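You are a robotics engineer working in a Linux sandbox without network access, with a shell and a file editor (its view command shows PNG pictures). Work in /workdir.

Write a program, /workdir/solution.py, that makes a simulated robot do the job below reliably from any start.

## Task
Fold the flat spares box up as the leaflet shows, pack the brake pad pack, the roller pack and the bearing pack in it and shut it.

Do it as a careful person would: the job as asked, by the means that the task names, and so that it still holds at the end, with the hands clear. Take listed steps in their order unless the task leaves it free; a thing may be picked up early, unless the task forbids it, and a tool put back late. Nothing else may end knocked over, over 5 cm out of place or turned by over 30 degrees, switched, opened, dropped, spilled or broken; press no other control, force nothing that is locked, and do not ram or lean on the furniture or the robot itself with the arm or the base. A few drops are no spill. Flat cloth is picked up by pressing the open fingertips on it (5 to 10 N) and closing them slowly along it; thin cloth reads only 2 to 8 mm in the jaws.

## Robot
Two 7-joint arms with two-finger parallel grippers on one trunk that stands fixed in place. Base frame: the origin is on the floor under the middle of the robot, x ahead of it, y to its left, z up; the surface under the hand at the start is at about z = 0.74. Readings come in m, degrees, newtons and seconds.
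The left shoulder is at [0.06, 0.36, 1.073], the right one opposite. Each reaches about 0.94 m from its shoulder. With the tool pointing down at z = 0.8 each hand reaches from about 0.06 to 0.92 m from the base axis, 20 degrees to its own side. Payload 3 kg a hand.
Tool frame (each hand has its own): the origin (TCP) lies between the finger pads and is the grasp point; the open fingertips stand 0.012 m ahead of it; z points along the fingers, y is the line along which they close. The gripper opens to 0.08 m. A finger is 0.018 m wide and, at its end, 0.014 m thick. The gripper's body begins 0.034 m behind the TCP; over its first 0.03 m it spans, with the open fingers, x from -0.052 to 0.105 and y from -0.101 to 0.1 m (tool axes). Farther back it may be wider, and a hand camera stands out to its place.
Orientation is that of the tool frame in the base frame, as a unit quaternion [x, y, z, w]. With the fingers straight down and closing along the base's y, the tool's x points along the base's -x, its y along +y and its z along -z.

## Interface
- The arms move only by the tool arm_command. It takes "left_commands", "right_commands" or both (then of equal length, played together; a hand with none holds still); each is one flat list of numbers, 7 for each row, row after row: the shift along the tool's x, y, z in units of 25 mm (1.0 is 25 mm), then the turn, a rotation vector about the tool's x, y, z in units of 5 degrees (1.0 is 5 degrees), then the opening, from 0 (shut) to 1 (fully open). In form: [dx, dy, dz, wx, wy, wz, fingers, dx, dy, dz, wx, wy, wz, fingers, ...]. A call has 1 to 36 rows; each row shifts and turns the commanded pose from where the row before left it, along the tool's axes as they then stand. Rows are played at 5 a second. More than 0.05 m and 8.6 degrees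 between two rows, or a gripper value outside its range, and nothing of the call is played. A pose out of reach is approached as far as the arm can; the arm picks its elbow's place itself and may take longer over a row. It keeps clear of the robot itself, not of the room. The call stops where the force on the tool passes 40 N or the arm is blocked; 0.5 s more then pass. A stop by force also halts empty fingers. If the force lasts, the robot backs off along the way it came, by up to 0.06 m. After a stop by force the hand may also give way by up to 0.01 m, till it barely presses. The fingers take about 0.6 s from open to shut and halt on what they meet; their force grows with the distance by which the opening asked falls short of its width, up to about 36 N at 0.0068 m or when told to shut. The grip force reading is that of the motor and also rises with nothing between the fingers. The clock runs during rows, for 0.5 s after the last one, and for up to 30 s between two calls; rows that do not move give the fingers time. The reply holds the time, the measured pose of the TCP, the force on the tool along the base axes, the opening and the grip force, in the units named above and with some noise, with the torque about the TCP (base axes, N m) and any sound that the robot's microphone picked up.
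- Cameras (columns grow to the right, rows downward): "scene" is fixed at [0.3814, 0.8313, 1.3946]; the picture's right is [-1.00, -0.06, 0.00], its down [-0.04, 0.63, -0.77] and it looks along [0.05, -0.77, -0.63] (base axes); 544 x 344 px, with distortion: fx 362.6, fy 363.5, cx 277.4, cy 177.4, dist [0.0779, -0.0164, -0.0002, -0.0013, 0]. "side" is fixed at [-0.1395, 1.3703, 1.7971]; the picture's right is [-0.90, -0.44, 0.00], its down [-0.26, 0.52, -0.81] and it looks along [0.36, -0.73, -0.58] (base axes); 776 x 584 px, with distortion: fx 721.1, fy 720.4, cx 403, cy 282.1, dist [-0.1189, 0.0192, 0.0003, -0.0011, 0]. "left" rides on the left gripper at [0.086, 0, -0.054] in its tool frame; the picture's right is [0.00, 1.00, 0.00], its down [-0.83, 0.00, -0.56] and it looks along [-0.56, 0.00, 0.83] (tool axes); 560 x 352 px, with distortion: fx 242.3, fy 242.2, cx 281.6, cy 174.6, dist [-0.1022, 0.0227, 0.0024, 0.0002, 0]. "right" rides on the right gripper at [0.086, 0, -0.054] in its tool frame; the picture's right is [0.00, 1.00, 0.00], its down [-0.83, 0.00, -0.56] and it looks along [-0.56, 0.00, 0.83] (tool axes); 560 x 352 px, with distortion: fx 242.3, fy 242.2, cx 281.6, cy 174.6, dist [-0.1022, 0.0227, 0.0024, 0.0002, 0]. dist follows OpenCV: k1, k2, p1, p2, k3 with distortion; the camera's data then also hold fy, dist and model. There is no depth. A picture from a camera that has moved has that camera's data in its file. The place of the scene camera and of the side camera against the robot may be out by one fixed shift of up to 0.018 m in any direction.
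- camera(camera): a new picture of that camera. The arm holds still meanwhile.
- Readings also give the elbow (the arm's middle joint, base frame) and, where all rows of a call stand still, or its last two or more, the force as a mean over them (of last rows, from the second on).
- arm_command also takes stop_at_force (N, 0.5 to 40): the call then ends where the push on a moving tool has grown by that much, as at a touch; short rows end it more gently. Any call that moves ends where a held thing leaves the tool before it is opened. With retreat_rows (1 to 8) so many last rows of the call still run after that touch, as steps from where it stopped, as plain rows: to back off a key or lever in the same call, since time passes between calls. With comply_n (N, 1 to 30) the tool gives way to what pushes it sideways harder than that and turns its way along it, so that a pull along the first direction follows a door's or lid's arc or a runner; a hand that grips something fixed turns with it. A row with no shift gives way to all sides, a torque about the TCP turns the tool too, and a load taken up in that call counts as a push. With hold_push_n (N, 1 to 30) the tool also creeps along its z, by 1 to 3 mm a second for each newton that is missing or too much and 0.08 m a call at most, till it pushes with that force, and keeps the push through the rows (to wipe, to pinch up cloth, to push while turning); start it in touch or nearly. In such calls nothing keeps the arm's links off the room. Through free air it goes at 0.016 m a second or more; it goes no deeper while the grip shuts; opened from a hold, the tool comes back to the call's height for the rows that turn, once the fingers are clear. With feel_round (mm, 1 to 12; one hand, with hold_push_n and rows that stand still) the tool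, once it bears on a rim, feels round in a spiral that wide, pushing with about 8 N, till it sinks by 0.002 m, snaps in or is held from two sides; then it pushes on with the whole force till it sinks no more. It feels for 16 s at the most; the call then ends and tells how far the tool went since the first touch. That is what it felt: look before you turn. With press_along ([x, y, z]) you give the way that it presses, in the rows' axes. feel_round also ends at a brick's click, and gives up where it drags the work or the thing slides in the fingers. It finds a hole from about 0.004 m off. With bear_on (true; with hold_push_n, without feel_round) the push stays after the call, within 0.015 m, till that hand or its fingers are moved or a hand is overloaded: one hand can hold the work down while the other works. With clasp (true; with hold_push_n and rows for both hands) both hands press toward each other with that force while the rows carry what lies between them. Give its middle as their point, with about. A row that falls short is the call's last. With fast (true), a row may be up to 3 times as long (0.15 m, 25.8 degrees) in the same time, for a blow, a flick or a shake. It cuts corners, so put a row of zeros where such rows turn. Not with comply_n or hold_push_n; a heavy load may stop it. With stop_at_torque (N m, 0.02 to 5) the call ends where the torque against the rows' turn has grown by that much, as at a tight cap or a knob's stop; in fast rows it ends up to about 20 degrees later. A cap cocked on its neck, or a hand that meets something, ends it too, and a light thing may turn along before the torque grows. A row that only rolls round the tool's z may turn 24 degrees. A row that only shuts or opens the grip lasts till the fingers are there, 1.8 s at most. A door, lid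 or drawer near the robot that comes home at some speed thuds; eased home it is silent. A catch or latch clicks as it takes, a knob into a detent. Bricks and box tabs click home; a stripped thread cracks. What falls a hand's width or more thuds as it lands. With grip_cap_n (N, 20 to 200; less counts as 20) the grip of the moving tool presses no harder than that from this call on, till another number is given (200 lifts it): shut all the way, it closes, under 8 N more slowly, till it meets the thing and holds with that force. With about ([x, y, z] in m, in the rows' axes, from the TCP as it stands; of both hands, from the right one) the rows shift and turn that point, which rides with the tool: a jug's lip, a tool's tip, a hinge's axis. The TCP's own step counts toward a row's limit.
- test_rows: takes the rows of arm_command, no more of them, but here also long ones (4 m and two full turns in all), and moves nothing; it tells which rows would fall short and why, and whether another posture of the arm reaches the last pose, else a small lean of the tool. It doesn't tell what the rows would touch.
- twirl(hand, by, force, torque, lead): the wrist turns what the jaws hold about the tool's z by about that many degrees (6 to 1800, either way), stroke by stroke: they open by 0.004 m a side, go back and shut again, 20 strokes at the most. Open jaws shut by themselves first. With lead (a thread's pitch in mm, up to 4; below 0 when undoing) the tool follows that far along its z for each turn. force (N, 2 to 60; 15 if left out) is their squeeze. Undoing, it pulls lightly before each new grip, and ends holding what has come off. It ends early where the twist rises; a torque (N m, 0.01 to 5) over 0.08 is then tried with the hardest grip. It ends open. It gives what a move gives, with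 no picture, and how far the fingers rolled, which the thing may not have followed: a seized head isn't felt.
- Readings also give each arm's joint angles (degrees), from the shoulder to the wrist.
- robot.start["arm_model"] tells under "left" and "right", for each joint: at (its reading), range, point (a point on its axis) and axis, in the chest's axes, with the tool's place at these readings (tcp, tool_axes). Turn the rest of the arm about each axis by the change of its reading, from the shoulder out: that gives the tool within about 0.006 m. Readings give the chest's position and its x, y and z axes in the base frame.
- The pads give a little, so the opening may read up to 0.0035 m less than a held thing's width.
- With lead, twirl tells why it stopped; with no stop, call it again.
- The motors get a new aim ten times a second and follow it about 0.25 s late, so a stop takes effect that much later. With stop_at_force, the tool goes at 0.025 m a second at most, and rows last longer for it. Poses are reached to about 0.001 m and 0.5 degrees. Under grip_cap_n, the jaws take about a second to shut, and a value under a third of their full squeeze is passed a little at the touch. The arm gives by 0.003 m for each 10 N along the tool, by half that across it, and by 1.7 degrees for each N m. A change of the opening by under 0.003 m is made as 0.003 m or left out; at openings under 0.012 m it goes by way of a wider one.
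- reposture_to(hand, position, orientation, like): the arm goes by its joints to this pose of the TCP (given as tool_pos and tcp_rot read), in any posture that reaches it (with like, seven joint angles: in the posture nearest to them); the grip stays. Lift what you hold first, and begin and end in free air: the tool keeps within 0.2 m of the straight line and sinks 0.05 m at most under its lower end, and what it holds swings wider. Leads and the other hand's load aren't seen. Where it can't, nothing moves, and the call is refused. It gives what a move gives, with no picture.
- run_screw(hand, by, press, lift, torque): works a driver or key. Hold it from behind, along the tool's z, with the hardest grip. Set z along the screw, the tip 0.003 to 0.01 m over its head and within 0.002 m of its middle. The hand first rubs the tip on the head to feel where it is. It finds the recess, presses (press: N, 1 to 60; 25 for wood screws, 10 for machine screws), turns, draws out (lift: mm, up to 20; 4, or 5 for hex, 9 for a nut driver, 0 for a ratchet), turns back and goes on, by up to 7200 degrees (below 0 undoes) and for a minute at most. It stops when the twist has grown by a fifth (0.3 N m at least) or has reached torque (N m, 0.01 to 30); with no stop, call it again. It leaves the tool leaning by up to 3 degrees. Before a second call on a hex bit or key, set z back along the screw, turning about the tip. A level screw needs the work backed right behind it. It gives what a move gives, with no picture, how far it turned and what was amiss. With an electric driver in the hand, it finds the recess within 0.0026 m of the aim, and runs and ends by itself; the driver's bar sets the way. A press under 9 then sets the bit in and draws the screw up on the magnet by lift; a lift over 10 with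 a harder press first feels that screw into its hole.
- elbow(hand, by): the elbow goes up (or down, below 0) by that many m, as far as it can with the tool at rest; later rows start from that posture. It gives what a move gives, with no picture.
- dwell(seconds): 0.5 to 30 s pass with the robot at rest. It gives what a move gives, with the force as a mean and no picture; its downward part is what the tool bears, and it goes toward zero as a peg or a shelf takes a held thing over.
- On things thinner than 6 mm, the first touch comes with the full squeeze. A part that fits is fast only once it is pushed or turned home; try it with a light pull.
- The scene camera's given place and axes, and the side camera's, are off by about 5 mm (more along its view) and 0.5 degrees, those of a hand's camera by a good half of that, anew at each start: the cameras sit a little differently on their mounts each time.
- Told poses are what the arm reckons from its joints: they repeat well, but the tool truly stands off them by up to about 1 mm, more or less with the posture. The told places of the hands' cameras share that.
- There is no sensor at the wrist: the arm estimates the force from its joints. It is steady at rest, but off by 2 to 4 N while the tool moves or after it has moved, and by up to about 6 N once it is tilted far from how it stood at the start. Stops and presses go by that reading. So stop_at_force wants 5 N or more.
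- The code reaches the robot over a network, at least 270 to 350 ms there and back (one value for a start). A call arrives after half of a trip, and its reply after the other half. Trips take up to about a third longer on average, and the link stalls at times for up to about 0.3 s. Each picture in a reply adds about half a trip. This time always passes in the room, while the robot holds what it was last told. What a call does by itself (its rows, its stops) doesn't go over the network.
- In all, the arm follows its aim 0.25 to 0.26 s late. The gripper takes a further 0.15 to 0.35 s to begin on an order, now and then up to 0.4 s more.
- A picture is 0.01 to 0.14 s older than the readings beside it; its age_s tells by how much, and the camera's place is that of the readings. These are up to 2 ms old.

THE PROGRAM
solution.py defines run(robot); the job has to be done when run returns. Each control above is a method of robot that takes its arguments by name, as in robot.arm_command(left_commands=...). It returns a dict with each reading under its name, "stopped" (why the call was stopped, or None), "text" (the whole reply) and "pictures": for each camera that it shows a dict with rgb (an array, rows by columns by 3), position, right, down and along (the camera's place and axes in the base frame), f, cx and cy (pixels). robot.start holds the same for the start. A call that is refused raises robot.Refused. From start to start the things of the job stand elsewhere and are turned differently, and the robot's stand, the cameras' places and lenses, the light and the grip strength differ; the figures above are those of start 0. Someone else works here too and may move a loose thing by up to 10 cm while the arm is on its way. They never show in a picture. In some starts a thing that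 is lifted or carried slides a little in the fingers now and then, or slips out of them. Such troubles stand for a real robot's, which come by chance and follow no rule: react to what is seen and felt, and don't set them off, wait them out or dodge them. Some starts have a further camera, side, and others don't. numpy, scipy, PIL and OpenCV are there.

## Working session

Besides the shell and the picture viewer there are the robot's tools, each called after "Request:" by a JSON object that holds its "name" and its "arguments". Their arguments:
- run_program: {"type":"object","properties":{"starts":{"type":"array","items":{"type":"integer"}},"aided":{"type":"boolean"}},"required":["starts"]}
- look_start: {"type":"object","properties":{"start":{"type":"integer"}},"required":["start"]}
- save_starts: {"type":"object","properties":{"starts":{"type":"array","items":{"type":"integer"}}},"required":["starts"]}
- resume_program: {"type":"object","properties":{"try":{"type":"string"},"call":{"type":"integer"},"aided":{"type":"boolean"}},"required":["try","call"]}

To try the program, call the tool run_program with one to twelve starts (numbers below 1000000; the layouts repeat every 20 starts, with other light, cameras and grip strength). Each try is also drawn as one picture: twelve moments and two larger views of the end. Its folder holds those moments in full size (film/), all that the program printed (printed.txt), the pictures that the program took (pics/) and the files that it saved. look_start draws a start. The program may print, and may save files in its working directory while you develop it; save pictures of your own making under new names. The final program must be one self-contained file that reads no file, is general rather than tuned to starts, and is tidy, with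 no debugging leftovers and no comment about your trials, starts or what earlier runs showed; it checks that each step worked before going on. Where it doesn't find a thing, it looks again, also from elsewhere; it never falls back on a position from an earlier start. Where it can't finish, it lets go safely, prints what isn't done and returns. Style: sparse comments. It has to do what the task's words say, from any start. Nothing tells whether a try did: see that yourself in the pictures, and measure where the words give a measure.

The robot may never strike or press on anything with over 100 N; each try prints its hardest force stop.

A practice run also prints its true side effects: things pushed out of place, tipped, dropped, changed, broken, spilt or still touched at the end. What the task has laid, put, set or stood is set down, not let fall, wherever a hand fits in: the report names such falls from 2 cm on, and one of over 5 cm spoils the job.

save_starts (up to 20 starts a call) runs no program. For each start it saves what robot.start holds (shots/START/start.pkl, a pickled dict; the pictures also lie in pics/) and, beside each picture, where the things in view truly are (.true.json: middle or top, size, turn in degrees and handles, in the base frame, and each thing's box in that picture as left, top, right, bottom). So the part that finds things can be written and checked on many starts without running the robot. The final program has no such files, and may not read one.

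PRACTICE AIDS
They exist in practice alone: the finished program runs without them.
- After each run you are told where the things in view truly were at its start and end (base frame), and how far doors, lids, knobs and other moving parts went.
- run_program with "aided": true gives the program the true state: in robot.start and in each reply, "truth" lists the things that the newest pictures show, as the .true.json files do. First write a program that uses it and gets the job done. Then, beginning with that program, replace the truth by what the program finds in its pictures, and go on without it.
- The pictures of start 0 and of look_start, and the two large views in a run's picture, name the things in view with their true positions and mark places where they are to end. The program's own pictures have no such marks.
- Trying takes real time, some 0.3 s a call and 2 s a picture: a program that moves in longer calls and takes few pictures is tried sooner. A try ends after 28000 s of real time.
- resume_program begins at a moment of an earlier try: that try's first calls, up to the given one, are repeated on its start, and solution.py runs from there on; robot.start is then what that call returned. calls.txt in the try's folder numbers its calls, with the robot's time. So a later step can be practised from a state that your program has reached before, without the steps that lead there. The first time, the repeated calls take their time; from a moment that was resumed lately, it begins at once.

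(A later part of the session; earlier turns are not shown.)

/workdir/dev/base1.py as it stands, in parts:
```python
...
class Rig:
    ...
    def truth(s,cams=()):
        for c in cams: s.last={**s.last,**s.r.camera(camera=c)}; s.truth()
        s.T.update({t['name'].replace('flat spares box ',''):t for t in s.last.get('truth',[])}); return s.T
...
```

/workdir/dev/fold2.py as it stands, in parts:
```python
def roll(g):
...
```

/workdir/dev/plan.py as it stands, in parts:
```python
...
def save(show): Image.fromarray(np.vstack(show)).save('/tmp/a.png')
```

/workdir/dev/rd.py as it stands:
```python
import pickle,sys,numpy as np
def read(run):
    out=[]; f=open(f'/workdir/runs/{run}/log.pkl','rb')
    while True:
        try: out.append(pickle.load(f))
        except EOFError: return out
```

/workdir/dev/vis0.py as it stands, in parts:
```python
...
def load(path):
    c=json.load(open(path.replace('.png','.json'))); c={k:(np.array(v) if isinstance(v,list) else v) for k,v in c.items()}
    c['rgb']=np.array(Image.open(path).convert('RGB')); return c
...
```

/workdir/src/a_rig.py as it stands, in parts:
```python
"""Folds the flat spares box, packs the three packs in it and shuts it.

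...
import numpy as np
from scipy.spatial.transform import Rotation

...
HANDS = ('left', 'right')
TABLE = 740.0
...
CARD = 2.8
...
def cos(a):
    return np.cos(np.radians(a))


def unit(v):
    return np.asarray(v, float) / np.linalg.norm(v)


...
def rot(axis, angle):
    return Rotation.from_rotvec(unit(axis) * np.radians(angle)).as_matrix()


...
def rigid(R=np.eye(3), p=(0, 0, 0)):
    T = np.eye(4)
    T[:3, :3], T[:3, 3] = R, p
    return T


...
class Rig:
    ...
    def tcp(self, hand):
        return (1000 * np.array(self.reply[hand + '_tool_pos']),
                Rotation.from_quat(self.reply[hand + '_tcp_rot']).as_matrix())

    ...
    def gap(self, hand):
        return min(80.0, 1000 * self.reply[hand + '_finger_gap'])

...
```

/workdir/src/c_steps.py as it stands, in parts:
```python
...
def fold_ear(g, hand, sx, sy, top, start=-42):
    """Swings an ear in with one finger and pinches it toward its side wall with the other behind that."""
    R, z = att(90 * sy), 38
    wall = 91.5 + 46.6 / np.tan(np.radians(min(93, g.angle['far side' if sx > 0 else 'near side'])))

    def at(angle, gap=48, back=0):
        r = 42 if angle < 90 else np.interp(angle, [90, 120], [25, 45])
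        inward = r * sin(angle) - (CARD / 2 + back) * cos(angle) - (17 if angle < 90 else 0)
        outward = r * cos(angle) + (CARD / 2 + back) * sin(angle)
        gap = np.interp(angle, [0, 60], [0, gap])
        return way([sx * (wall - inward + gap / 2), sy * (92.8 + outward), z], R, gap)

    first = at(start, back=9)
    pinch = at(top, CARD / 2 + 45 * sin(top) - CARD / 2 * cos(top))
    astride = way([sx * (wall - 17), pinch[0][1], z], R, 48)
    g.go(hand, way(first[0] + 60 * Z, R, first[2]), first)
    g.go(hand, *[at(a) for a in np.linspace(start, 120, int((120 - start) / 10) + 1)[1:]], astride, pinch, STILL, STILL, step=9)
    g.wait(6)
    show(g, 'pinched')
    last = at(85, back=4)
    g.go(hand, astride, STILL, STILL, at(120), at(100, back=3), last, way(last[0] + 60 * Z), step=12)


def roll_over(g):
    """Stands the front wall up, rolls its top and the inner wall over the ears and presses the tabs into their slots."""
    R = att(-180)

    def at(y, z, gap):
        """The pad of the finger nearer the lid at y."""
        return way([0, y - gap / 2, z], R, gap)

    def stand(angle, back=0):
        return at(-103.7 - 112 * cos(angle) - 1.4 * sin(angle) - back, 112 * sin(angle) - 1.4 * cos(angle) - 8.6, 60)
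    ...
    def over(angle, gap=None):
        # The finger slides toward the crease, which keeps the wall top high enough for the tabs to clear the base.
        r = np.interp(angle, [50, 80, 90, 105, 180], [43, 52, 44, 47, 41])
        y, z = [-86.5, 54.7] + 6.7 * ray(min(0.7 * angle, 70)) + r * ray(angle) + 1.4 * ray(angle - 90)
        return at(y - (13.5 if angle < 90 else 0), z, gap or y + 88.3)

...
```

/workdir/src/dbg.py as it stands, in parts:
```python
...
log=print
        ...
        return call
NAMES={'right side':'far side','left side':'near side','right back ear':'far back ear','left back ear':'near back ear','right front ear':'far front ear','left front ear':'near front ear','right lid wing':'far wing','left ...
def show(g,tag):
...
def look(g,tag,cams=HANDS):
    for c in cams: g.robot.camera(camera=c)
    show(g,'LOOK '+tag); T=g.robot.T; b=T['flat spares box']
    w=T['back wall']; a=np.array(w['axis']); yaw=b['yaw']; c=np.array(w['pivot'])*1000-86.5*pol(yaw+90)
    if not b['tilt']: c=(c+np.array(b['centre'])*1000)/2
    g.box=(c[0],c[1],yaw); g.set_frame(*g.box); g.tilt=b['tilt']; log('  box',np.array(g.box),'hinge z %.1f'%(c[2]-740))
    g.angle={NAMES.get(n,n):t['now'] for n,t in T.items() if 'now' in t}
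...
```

View /tmp/a.png

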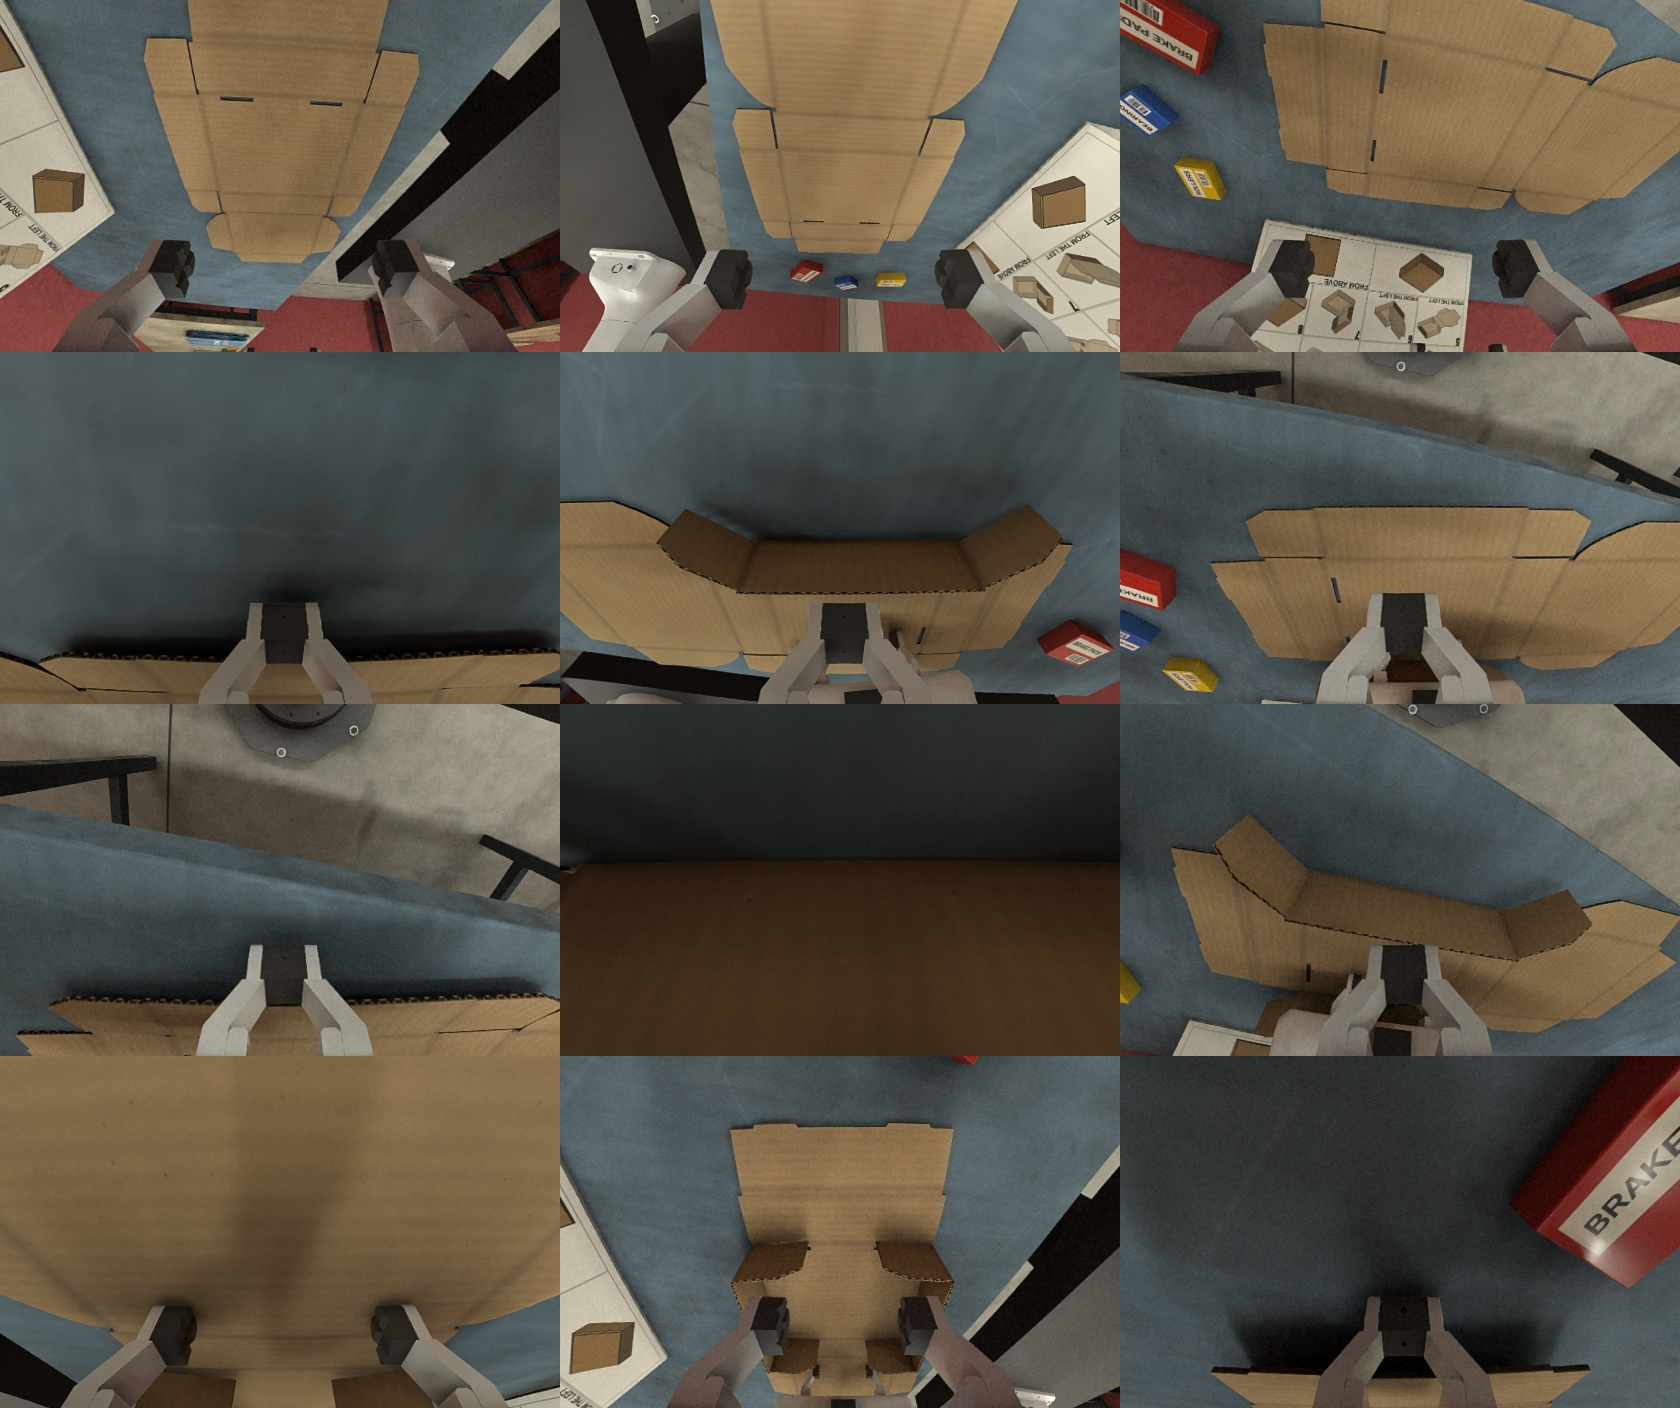

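```bash
cd /workdir && python3 - <<'E'
import sys; sys.path.insert(0,'/workdir/dev')
from rd import read
import numpy as np, pickle
L=read('063_start2')
for n,kw,o in L:
    if n=='camera':
        print(o.keys()); p=o['pictures']; print({k:{a:(b if a!='rgb' else b.shape) for a,b in v.items()} for k,v in p.items()}); break
for s in range(20):
    o=pickle.load(open(f'shots/{s}/start.pkl','rb')); print(s,o['left_tool_pos'],o['right_tool_pos'],list(o['pictures']),[ (round(float(p['f'])),p['rgb'].shape[1]) for p in o['pictures'].values()])
E
```

```text
dict_keys(['stopped', 'text', 'taken', 'truth', 'pictures'])
{'left': {'position': array([0.6225, 0.3071, 0.8962]), 'right': array([ 0.4232, -0.9061, -0.005 ]), 'down': array([-0.7475, -0.3522,  0.5633]), 'along': array([-0.5121, -0.2346, -0.8262]), 'f': 242.3, 'cx': 281.6, 'cy': 174.6, 'fy': 242.2, 'dist': array([-0.1022,  0.0227,  0.0024,  0.0002,  0.    ]), 'model': 'radial', 'age_s': 0.026, 'rgb': (352, 560, 3)}}
0 [0.5044, 0.1222, 1.0515] [0.6018, -0.3011, 1.0673] ['scene', 'right', 'left', 'side'] [(363, 544), (242, 560), (242, 560), (721, 776)]
1 [0.4719, 0.2272, 1.0259] [0.6024, -0.2321, 0.9965] ['scene', 'right', 'left', 'side'] [(462, 544), (242, 560), (242, 560), (697, 776)]
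2 [0.6637, 0.1408, 1.0178] [0.4519, -0.2459, 1.047] ['scene', 'right', 'left', 'side'] [(356, 544), (242, 560), (242, 560), (721, 776)]
3 [0.5274, 0.1814, 1.0681] [0.5673, -0.3687, 1.0057] ['scene', 'right', 'left', 'side'] [(442, 544), (242, 560), (242, 560), (721, 776)]
4 [0.6022, 0.1443, 1.0391] [0.5958, -0.3238, 1.0099] ['scene', 'right', 'left', 'side'] [(462, 544), (242, 560), (242, 560), (666, 776)]
5 [0.6026, 0.2208, 1.0354] [0.4832, -0.2967, 0.9963] ['scene', 'right', 'left', 'side'] [(462, 544), (242, 560), (242, 560), (721, 776)]
6 [0.6759, 0.1556, 1.0069] [0.45, -0.3016, 1.0278] ['scene', 'right', 'left', 'side'] [(379, 544), (242, 560), (242, 560), (721, 776)]
7 [0.5104, 0.1845, 0.9897] [0.5381, -0.261, 0.9733] ['scene', 'right', 'left', 'side'] [(462, 544), (242, 560), (242, 560), (721, 776)]
8 [0.56, 0.3996, 1.0548] [0.5231, -0.0875, 0.9907] ['scene', 'right', 'left', 'side'] [(409, 544), (242, 560), (242, 560), (721, 776)]
9 [0.5231, 0.213, 1.061] [0.5855, -0.2243, 1.0188] ['scene', 'right', 'left', 'side'] [(462, 544), (242, 560), (242, 560), (569, 776)]
10 [0.6795, 0.1304, 1.0138] [0.478, -0.2616, 1.0166] ['scene', 'right', 'left', 'side'] [(317, 544), (242, 560), (242, 560), (721, 776)]
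11 [0.6475, 0.2399, 1.0574] [0.5498, -0.2542, 1.0584] ['scene', 'right', 'left', 'side'] [(376, 544), (242, 560), (242, 560), (652, 776)]
12 [0.5953, 0.292, 1.0596] [0.4916, -0.1818, 0.9841] ['scene', 'right', 'left', 'side'] [(350, 544), (242, 560), (242, 560), (702, 776)]
13 [0.5628, 0.2997, 1.0102] [0.6406, -0.1373, 1.0664] ['scene', 'right', 'left', 'side'] [(341, 544), (242, 560), (242, 560), (721, 776)]
14 [0.5853, 0.2701, 1.0376] [0.6602, -0.2217, 1.0242] ['scene', 'right', 'left', 'side'] [(302, 544), (242, 560), (242, 560), (721, 776)]
15 [0.656, 0.043, 1.0005] [0.4981, -0.358, 1.0368] ['scene', 'right', 'left', 'side'] [(373, 544), (242, 560), (242, 560), (721, 776)]
16 [0.5426, 0.1099, 1.0406] [0.4802, -0.2442, 1.0341] ['scene', 'right', 'left', 'side'] [(373, 544), (242, 560), (242, 560), (721, 776)]
17 [0.5079, 0.1415, 0.9941] [0.5684, -0.3233, 0.9944] ['scene', 'right', 'left', 'side'] [(371, 544), (242, 560), (242, 560), (721, 776)]
18 [0.5369, 0.1525, 1.0625] [0.5432, -0.3456, 1.0751] ['scene', 'right', 'left', 'side'] [(348, 544), (242, 560), (242, 560), (716, 776)]
19 [0.5526, 0.2928, 1.0088] [0.6093, -0.2851, 1.0391] ['scene', 'right', 'left', 'side'] [(462, 544), (242, 560), (242, 560), (636, 776)]
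```

```bash
cd /workdir && cat > src/b_sight.py <<'E'


# ---------------------------------------------------------------- cameras

def block(xs, ys, zs):
    return np.array([[x, y, z] for x in xs for y in ys for z in zs], float)


def solid(points):
    """A convex body as the planes that bound it."""
    return np.unique(ConvexHull(points).equations.round(6), axis=0)


def placed(planes, T):
    return planes @ np.linalg.inv(T)


FINGER = solid(np.vstack([block((-13, 13), (-4, 18), (16,)), block((-14, 14), (-4, 31), (-22, -40))]))
PALM = solid(block((-31, 31), (-106, 106), (-31, -130)))
WRIST = [solid(block((-56, 118), (-26, 26), (-44, -110))), solid(block((-75, 75), (-75, 75), (-110, -380)))]


class View:
    """A picture from a hand's camera, in table coordinates: the base frame, lowered to the table top."""

    def __init__(self, picture, hand, tools, mount):
        self.hand, self.rgb = hand, picture['rgb'].astype(np.float32)
        self.log = np.log(self.rgb + 12)
        told = np.array([picture[k] for k in ('right', 'down', 'along')])
        self.told = 1000 * np.array(picture['position']) - TABLE * Z, told
        self.focal, self.centre = np.array([picture['f'], picture.get('fy', picture['f'])]), [picture['cx'], picture['cy']]
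        self.dist = picture.get('dist', np.zeros(5))
        self.mount(mount)
        self.hands = []
        for h, (T, gap) in tools.items():
            fingers = [placed(FINGER, T @ rigid(rot(Z, a)) @ rigid(p=gap / 2 * Y)) for a in (0, 180)]
            self.hands += fingers + [placed(part, T) for part in [PALM] + WRIST * (h != hand)]

    def mount(self, error):
        """Corrects the camera's told place by a shift and a turn in its own axes."""
        eye, axes = self.told
        self.eye, self.axes = eye + error[:3] @ axes, Rotation.from_rotvec(np.radians(error[3:])).as_matrix().T @ axes

    def project(self, points):
        """Pixels; far outside the picture for what the camera can't see."""
        local = (points - self.eye) @ self.axes.T
        depth = np.maximum(local[..., 2], 1e-3)
        x, y = np.clip(local[..., 0] / depth, -3, 3), np.clip(local[..., 1] / depth, -3, 3)
        (k1, k2, p1, p2, k3), r = self.dist, x * x + y * y
        s = 1 + r * (k1 + r * (k2 + r * k3))
        return np.stack([x * s + 2 * p1 * x * y + p2 * (r + 2 * x * x),
                         y * s + 2 * p2 * x * y + p1 * (r + 2 * y * y)], -1) * self.focal + self.centre

    def inside(self, pixels, margin=0):
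        return ((pixels >= margin) & (pixels <= np.array(self.rgb.shape[1::-1]) - 1 - margin)).all(-1)

    def clear(self, points, bodies=()):
        """Which points are hidden neither by the hands nor by these bodies."""
        ray, seen = self.eye - points, np.ones(len(points), bool)
        start = 3 / np.linalg.norm(ray, axis=1)
        for planes in [*self.hands, *bodies]:
            rate = ray @ planes[:, :3].T + 1e-9
            share = -(points @ planes[:, :3].T + planes[:, 3]) / rate
            enters, leaves = np.where(rate < 0, share, 0).max(1), np.where(rate > 0, share, 1).min(1)
            seen &= np.maximum(enters, start) > leaves
        return seen

    def sample(self, image, pixels):
        flat = pixels.reshape(len(pixels), -1, 2).astype(np.float32)
        values = cv2.remap(image, flat, None, cv2.INTER_LINEAR, borderMode=cv2.BORDER_REPLICATE)
        return values.reshape(pixels.shape[:-1] + image.shape[2:])


# ---------------------------------------------------------------- the box

def flipped(outline, sx=-1, sy=1):
    return [(sx * x, sy * y) for x, y in outline]


def symmetric(*half):
    return [*half, *flipped(half)[::-1]]


SIDE = [(91.5, -83.5), (145, -83.5), (145, 83.5), (91.5, 83.5)]
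EAR = [(94.5, 83.5), (143.3, 83.5), (143.3, 122), (132.5, 142.5), (94.5, 142.5)]
WING = [(87.5, 146), (96, 147.5), (106, 153), (115, 163), (133, 196), (133, 279), (87.5, 296.5)]
# Parent, a point of the crease, its axis, and the outline in the flat blank. The angles of the base and of the back
# wall are those against the table, about the crease between them.
PANELS = {
    'base': (None, (0, 86.5), -X, symmetric((91.5, -86.5), (91.5, 86.5))),
    'far side': ('base', (91.5, 0), -Y, SIDE),
    'near side': ('base', (-91.5, 0), Y, flipped(SIDE)),
    'far back ear': ('far side', (0, 83.5), X, EAR),
    'near back ear': ('near side', (0, 83.5), X, flipped(EAR)),
    'far front ear': ('far side', (0, -83.5), -X, flipped(EAR, 1, -1)),
    'near front ear': ('near side', (0, -83.5), -X, flipped(EAR, -1, -1)),
    'front wall': ('base', (0, -86.5), -X, symmetric((92.5, -86.5), (92.5, -139.8))),
    'wall top': ('front wall', (0, -139.8), -X, symmetric((88, -139.8), (88, -146.5))),
    'inner wall': ('wall top', (0, -146.5), -X, symmetric((88, -146.5), (86, -198.5), (68, -198.5), (66, -201.5),
                                                          (33, -201.5), (31, -198.5))),
    'back wall': (None, (0, 86.5), X, symmetric((92.5, 86.5), (92.5, 139.5))),
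    'lid': ('back wall', (0, 139.5), X, symmetric((88, 139.5), (88, 303.5))),
    'far wing': ('lid', (87.5, 0), -Y, WING),
    'near wing': ('lid', (-87.5, 0), Y, flipped(WING)),
    'flap': ('lid', (0, 303.5), X, symmetric((82.5, 303.5), (71, 348.5))),
}
NAMES = list(PANELS)
PARENT = np.array([NAMES.index(p[0]) if p[0] else -1 for p in PANELS.values()])
PIVOT = np.array([[*p[1], CARD / 2] for p in PANELS.values()])
AXIS = np.array([p[2] for p in PANELS.values()])
OUTLINE = [np.array([[x, y, CARD / 2] for x, y in p[3]]) for p in PANELS.values()]
PLATES = [solid(np.vstack([o - 0.3 * Z, o + 0.3 * Z])) for o in OUTLINE]


def carried_by():
    carries = np.eye(len(NAMES), dtype=bool)
    for i, parent in enumerate(PARENT):
        if parent >= 0:
            carries[:, i] |= carries[:, parent]
    return carries


def edge_pieces():
    """Short pieces of the cut edges and creases: panel, is a crease, middle, half length as a vector, way outward."""
    pieces = []
    for i, outline in enumerate(OUTLINE):
        for a, b in zip(outline, np.roll(outline, -1, 0)):
            on = [j for j in range(len(NAMES)) if (j == i or PARENT[j] == i)
                  and np.abs(np.cross([a - PIVOT[j], b - PIVOT[j]], AXIS[j])).max() < 0.6]
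            length, out = np.linalg.norm(b - a), unit(np.cross(b - a, Z))
            if length < 8 or on not in ([], [i]) or i == 0:
                continue
            n = int(np.ceil(length / 16))
            out *= np.sign(out @ (a - outline.mean(0)))
            pieces += [(i, bool(on), a + (b - a) * (k + 0.5) / n, (b - a) * 0.42 / n, out) for k in range(n)]
    return [np.array(column) for column in zip(*pieces)]


CARRIES = carried_by()
PANEL_OF, IS_CREASE, MIDDLE, HALF, OUTWARD = edge_pieces()


def dot(a, b):
    return (a * b).sum(-1, keepdims=True)


def units(v):
    return v / (np.linalg.norm(v, axis=-1, keepdims=True) + 1e-9)


class Box:
    """Place (x, y, z, yaw) and fold angles, fitted to the edges in pictures."""

    def __init__(self, x, y, yaw):
        self.state = np.r_[x, y, 0, yaw, np.zeros(len(NAMES))]

    def __getitem__(self, name):
        return self.state[4 + NAMES.index(name)]

    def __setitem__(self, name, angle):
        self.state[4 + NAMES.index(name)] = angle

    def place(self):
        return self.state[[0, 1, 3]]

    def frames(self):
        turns, frames = Rotation.from_rotvec(AXIS * np.radians(self.state[4:, None])).as_matrix(), []
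        root = rigid(rot(Z, self.state[3]), self.state[:3])
        for parent, R, pivot in zip(PARENT, turns, PIVOT):
            frames.append((root if parent < 0 else frames[parent]) @ rigid(R, pivot - R @ pivot))
        return np.array(frames)

    def bodies(self):
        return [placed(plate, T) for plate, T in zip(PLATES, self.frames())]

    def edges(self, view, panels):
        """The pieces in sight: panel, point, half length and, where the fluted face shows, half its width."""
        frames, keep = self.frames(), panels[PANEL_OF]
        panel, crease = PANEL_OF[keep], IS_CREASE[keep, None]
        R = frames[panel, :3, :3]
        point, half, out = [np.einsum('nij,nj->ni', R, v[keep]) for v in (MIDDLE, HALF, OUTWARD)]
        point += frames[panel, :3, 3]
        sight, face = units(view.eye - point), R[:, :, 2] * CARD / 2
        fluted = ~crease & (dot(out, sight) > 0)
        onward = np.einsum('nij,nj->ni', frames[np.maximum(PARENT[panel], 0), :3, :3], OUTWARD[keep])
        across, corner = units(np.cross(half, sight)), units(out - onward)
        contour = dot(out, across) * dot(onward, across) < 0
        fold = CARD / 2 * np.where(contour, across * np.sign(dot(out, across)),
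                                   corner * np.where(dot(corner, sight) > 0, 1, -1.4))
        point += np.where(crease, fold, ~fluted * face * np.sign(dot(face, sight)))
        seen = (~crease | (dot(out, onward) < cos(28)))[:, 0]
        seen &= view.inside(view.project(point + half), 3) & view.inside(view.project(point - half), 3)
        seen &= np.abs(dot(units(half), sight))[:, 0] < 0.93
        ends = np.vstack([point[seen] + half[seen], point[seen] - half[seen]])
        seen[seen] = view.clear(ends, self.bodies()).reshape(2, -1).all(0)
        return panel[seen], point[seen], half[seen], (face * fluted)[seen], crease[seen, 0]

    def measure(self, view, reach, panels=None):
        """For each piece in sight, how much it looks like an edge at each half pixel across it, and how it moves."""
        panel, point, half, width, crease = self.edges(view, np.ones(len(NAMES), bool) if panels is None else panels)
        if not len(panel):
            return None
        at, along = view.project(point), (view.project(point + half) - view.project(point - half)) / 2
        across = units(along[:, ::-1] * [1, -1])
        slope = np.hstack([dot(view.project(point + 0.1 * d) - at, across) / 0.1 for d in np.eye(3)])
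        spread = np.minimum(np.round(2 * np.abs(dot(slope, width))).astype(int), 10)
        steps = np.arange(-2 * reach - 16, 2 * reach + 17) / 2
        pixels = (at[:, None, None] + steps[:, None, None] * across[:, None, None]
                  + np.linspace(-1, 1, 11)[:, None] * along[:, None, None])
        rise = gaussian_filter1d(view.sample(view.log, pixels).mean(2), 1.5, axis=1, order=1) * 5
        rise *= view.inside(pixels[:, :, 5], 1)[..., None]
        middle, bright = np.arange(16, len(steps) - 16), rise.mean(2)
        bar = (np.maximum(0, -np.take_along_axis(bright, middle - spread, 1))
               + np.maximum(0, np.take_along_axis(bright, middle + spread, 1)))
        strength = np.where(spread > 0, bar, np.sqrt((rise[:, middle] ** 2).mean(2)))
        return dict(panel=panel, point=point, slope=slope, crease=crease, spread=spread[:, 0], at=at, across=across, along=along,
                    score=strength / (strength + 0.2))

    def rates(self, view, found):
        """Pixels across each piece for a unit of each number of the state, and of the camera's mount."""
        frames, point, slope = self.frames(), found['point'], found['slope']
        axes = np.einsum('nij,nj->ni', frames[:, :3, :3], AXIS)
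        pivots = np.einsum('nij,nj->ni', frames[:, :3, :3], PIVOT) + frames[:, :3, 3]
        torque = np.radians(np.cross(point[:, None] - np.vstack([self.state[:3], view.eye, pivots]), slope[:, None]))
        folds = (torque[:, 2:] * axes).sum(2) * CARRIES.T[found['panel']]
        return np.hstack([slope, torque[:, 0, 2:], folds]), -np.hstack([slope @ view.axes.T, torque[:, 1] @ view.axes.T])
E
cat > dev/vd.py <<'E'
"""dev helpers for vision: load logs, truth -> state, drawing"""
import sys; sys.path.insert(0,'/workdir/dev')
from rd import read
from PIL import Image
from scipy.optimize import least_squares
for _f in ('a_rig','b_sight'): exec(open(f'/workdir/src/{_f}.py').read())
np.set_printoptions(precision=1,suppress=True,linewidth=200)
exec(open('/workdir/dev/truth.py').read())
def shots(run):
    """groups of consecutive pictures with no move between"""
    T={}; out=[]; last=None; fresh=True
    for i,(n,kw,o) in enumerate(read(run)):
        new={t['name'].replace('flat spares box ',''):t for t in o.get('truth',[])}
        if 'left_tool_pos' in o: last=o; fresh=True
        T.update(new)
        pics={h:p for h,p in o.get('pictures',{}).items() if h in HANDS}
        if not pics: continue
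        if fresh: out.append(dict(i=i,t=last['t'],pics={},now={},tools={h:(rigid(Rotation.from_quat(last[h+'_tcp_rot']).as_matrix(),1000*np.array(last[h+'_tool_pos'])-TABLE*Z),1000*last[h+'_finger_gap']) for h in HANDS})); fresh=False
        out[-1]['pics'].update(pics); out[-1]['now'].update(new); out[-1]['T']=dict(T)
    return out
def views(s,mount=None): return [View(p,h,s['tools'],np.zeros(6) if mount is None else mount[h]) for h,p in s['pics'].items()]
def draw(box,v,k=2):
    im=cv2.resize(v.rgb.astype(np.uint8),None,fx=k,fy=k,interpolation=cv2.INTER_CUBIC)
    panel,P,H,Wd,cr=box.edges(v,np.ones(len(NAMES),bool))
    for p,h,w,c in zip(P,H,Wd,cr):
        for s in ((-1,1) if w.any() else (0,)):
            a,b=[tuple(np.round(((v.project(p+s*w+e*h*0.6)+0.5)*k-0.5)*16).astype(int)) for e in(-1,1)]
            cv2.line(im,a,b,(0,255,255) if c else (255,0,255) if w.any() else (0,255,0),1,cv2.LINE_AA,4)
    return im
def sheet(ims,n=2):
    ims=list(ims)
    while len(ims)%n: ims.append(ims[0]*0)
    Image.fromarray(np.vstack([np.hstack(ims[k:k+n]) for k in range(0,len(ims),n)])).save('/tmp/a.png')
E
cat > dev/truth.py <<'E'
TN={'right side':'far side','left side':'near side','right back ear':'far back ear','left back ear':'near back ear','right front ear':'far front ear','left front ear':'near front ear','right lid wing':'far wing','left lid wing':'near wing','lid flap':'flap'}
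TPIV={'far side':(91.5,0),'near side':(-91.5,0),'front wall':(0,-86.5),'wall top':(0,-139.8),'inner wall':(0,-146.5),'back wall':(0,86.5),'lid':(0,139.5),'flap':(0,303.5),'far wing':(87.5,221.5),'near wing':(-87.5,221.5),
      'far back ear':(118.5,83.5),'near back ear':(-118.5,83.5),'far front ear':(118.5,-83.5),'near front ear':(-118.5,-83.5)}
def true_box(T,now):
    """precise state from the rounded truth: T all known, now = fresh entries"""
    from scipy.optimize import least_squares
    b=T['flat spares box']; B=Box(b['centre'][0]*1000,b['centre'][1]*1000,b['yaw'])
    for n,t in T.items():
        if 'now' in t: B[TN.get(n,n)]=t['now']
    bw=B['back wall']; obs=[(NAMES.index(TN.get(n,n)),np.array([*TPIV[TN.get(n,n)],1.4,1]),np.array(t['pivot'])*1000-TABLE*Z) for n,t in now.items() if 'pivot' in t]
    if 'flat spares box' in now: obs.append((0,np.array([0,0,1.4,1]),np.array(b['centre'])*1000-TABLE*Z))
    def res(p):
        B.state[[0,1,3]]=p[:3]; B['base']=p[3]; B['back wall']=bw-p[3]; F=B.frames()
        return np.r_[np.concatenate([(F[i]@q)[:3]-o for i,q,o in obs]+[[]]),p[2]-b['yaw'],p[3]-b['tilt'],(p[:2]-p0[:2])*1e-3]
    p0=np.r_[B.place(),b['tilt']]; r=least_squares(res,p0); B.res=res(r.x)
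    return B
E
python3 - <<'E'
s=open('/workdir/src/a_rig.py').read()
s=s.replace("from scipy.spatial.transform import Rotation","from scipy.ndimage import gaussian_filter1d\nfrom scipy.spatial import ConvexHull\nfrom scipy.spatial.transform import Rotation")
open('/workdir/src/a_rig.py','w').write(s)
E
cat > /tmp/v1.py <<'E'
exec(open('/workdir/dev/vd.py').read())
S=shots('056_start2')
for k,s in enumerate(S):
    B=true_box(s['T'],s['now']); print(k,s['i'],list(s['pics']),B.state,np.abs(B.res).max().round(1))
s=S[0]; B=true_box(s['T'],s['now']); F=B.frames()
for n,t in S[1]['now'].items():
    if 'pivot' in t:
        B=true_box(S[1]['T'],S[1]['now']); F=B.frames(); print(n,(np.linalg.inv(F[0])@np.r_[np.array(t['pivot'])*1000-TABLE*Z,1])[:3])
print(len(PANEL_OF))
E
python3 /tmp/v1.py
```

```text
0 0 ['right', 'left'] [452.2  59.5   0.   11.7   0.1   0.    0.    0.    0.    0.    0.   -0.    0.6  -0.   -0.1   0.    0.2   0.3   0.3] 0.9
1 5 ['left', 'right'] [452.3  59.5   0.   11.6   0.1   0.    0.    0.    0.    0.    0.   -0.    0.6  -0.   -0.1   0.    0.2   0.3   0.3] 0.9
2 22 ['left'] [450.3  60.3   0.   12.    0.1  11.5   0.1   0.1   0.    0.    0.    0.    0.5  -0.   -0.1  -0.    0.2   0.3   0.3] 0.8
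3 26 ['left', 'right'] [450.4  60.5   0.   12.1   0.1  93.6   0.1 -34.8   0.1 -38.2   0.    0.    0.5  -0.    0.   -0.1   0.2   0.3   0.3] 0.6
4 32 ['left', 'right'] [450.5  60.2   0.   12.1   0.1  93.6   0.1 -34.8   0.1 -38.2   0.    0.    0.5  -0.    0.   -0.1   0.2   0.3   0.3] 0.7
5 46 ['right'] [455.2  60.5   0.   12.1   0.   93.5  11.8 -34.8   0.1 -38.2   0.1   0.    0.5  -0.    0.1  -0.1   0.2   0.3   0.3] 0.6
6 50 ['left', 'right'] [455.   60.4   0.   12.1   0.1  93.5  94.7 -34.8 -41.8 -38.2 -41.8   0.    0.5  -0.    0.   -0.1   0.2   0.3   0.3] 0.7
7 54 ['left', 'right'] [454.6  60.3   0.   12.1   0.   93.5  94.7 -34.8 -41.8 -38.2 -41.8   0.    0.5  -0.   -0.   -0.    0.1   0.3   0.3] 0.9
8 64 ['left', 'right'] [456.3  60.2   0.   11.8   0.1  93.4  88.1 -34.8  90.8 -38.2 -41.7  -0.   -0.2   0.2  -0.1   0.    0.1   0.3   0.3] 0.7
9 70 ['left', 'right'] [455.   60.    0.   12.1   0.   89.   88.1  93.9  90.8 -38.1 -41.7  -0.   -0.2   0.2  -0.   -0.    0.1   0.3   0.3] 0.7
10 76 ['left', 'right'] [454.9  59.7   0.   12.1   0.2  89.   88.1  93.9  90.8 -38.1 -41.7  -0.   -0.1   0.1  -0.3   0.1   0.1   0.2   0.2] 0.7
11 82 ['left', 'right'] [455.6  59.5   0.   12.2   0.1  86.9  88.1  93.8  90.7  81.1 -41.7   0.5  -0.1   0.1  -0.2   0.1   0.2   0.3   0.2] 0.7
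12 89 ['left', 'right'] [455.7  59.7   0.   12.2   0.1  86.9  86.5  93.8  90.7  81.1  80.9   0.5  -0.1   0.1  -0.2   0.1   0.3   0.3   0.3] 0.7
13 111 ['right'] [456.2  60.4   0.   12.3   0.1  86.9  86.5  93.7  90.7  81.   80.9   9.7   2.8  -0.8  -0.2   0.1   0.3   0.3   0.3] 0.8
14 115 ['left', 'right'] [456.3  60.3   0.   12.3   0.1  86.9  86.5  93.6  90.6  81.3  81.2  43.1   5.    1.2  -0.2   0.1   0.3   0.3   0.2] 1.1
15 126 ['left', 'right'] [456.   59.7   0.   12.2   0.1  90.   90.   93.6  90.5  87.3  87.3  51.6  53.5  49.3  -0.2   0.1   0.3   0.3   0.2] 0.8
right side [91.6  0.   1.8]
left front ear [-118.5  -83.3    1.6]
right back ear [119.   83.2   2. ]
front wall [  0.3 -86.3   1.6]
left side [-91.2  -0.1   1.8]
wall top [  -0.4 -139.3    0.5]
inner wall [   0.1 -146.5    1.5]
right front ear [118.4 -83.1   1.6]
back wall [ 0.1 86.3  2. ]
left back ear [-118.9   83.2    2. ]
281
```

```bash
cd /workdir && cat > /tmp/v1.py <<'E'
exec(open('/workdir/dev/vd.py').read())
S=shots('056_start2'); ims=[]
for k,h in ((7,1),(12,1)):
    s=S[k]; B=true_box(s['T'],s['now']); ims.append(draw(B,views(s)[h]))
S=shots('063_start2')
for k,h in ((-1,1),(4,1)):
    s=S[k]; B=true_box(s['T'],s['now']); ims.append(draw(B,views(s)[h]))
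sheet(ims)
E
python3 /tmp/v1.py
```

```text
(no output)
```

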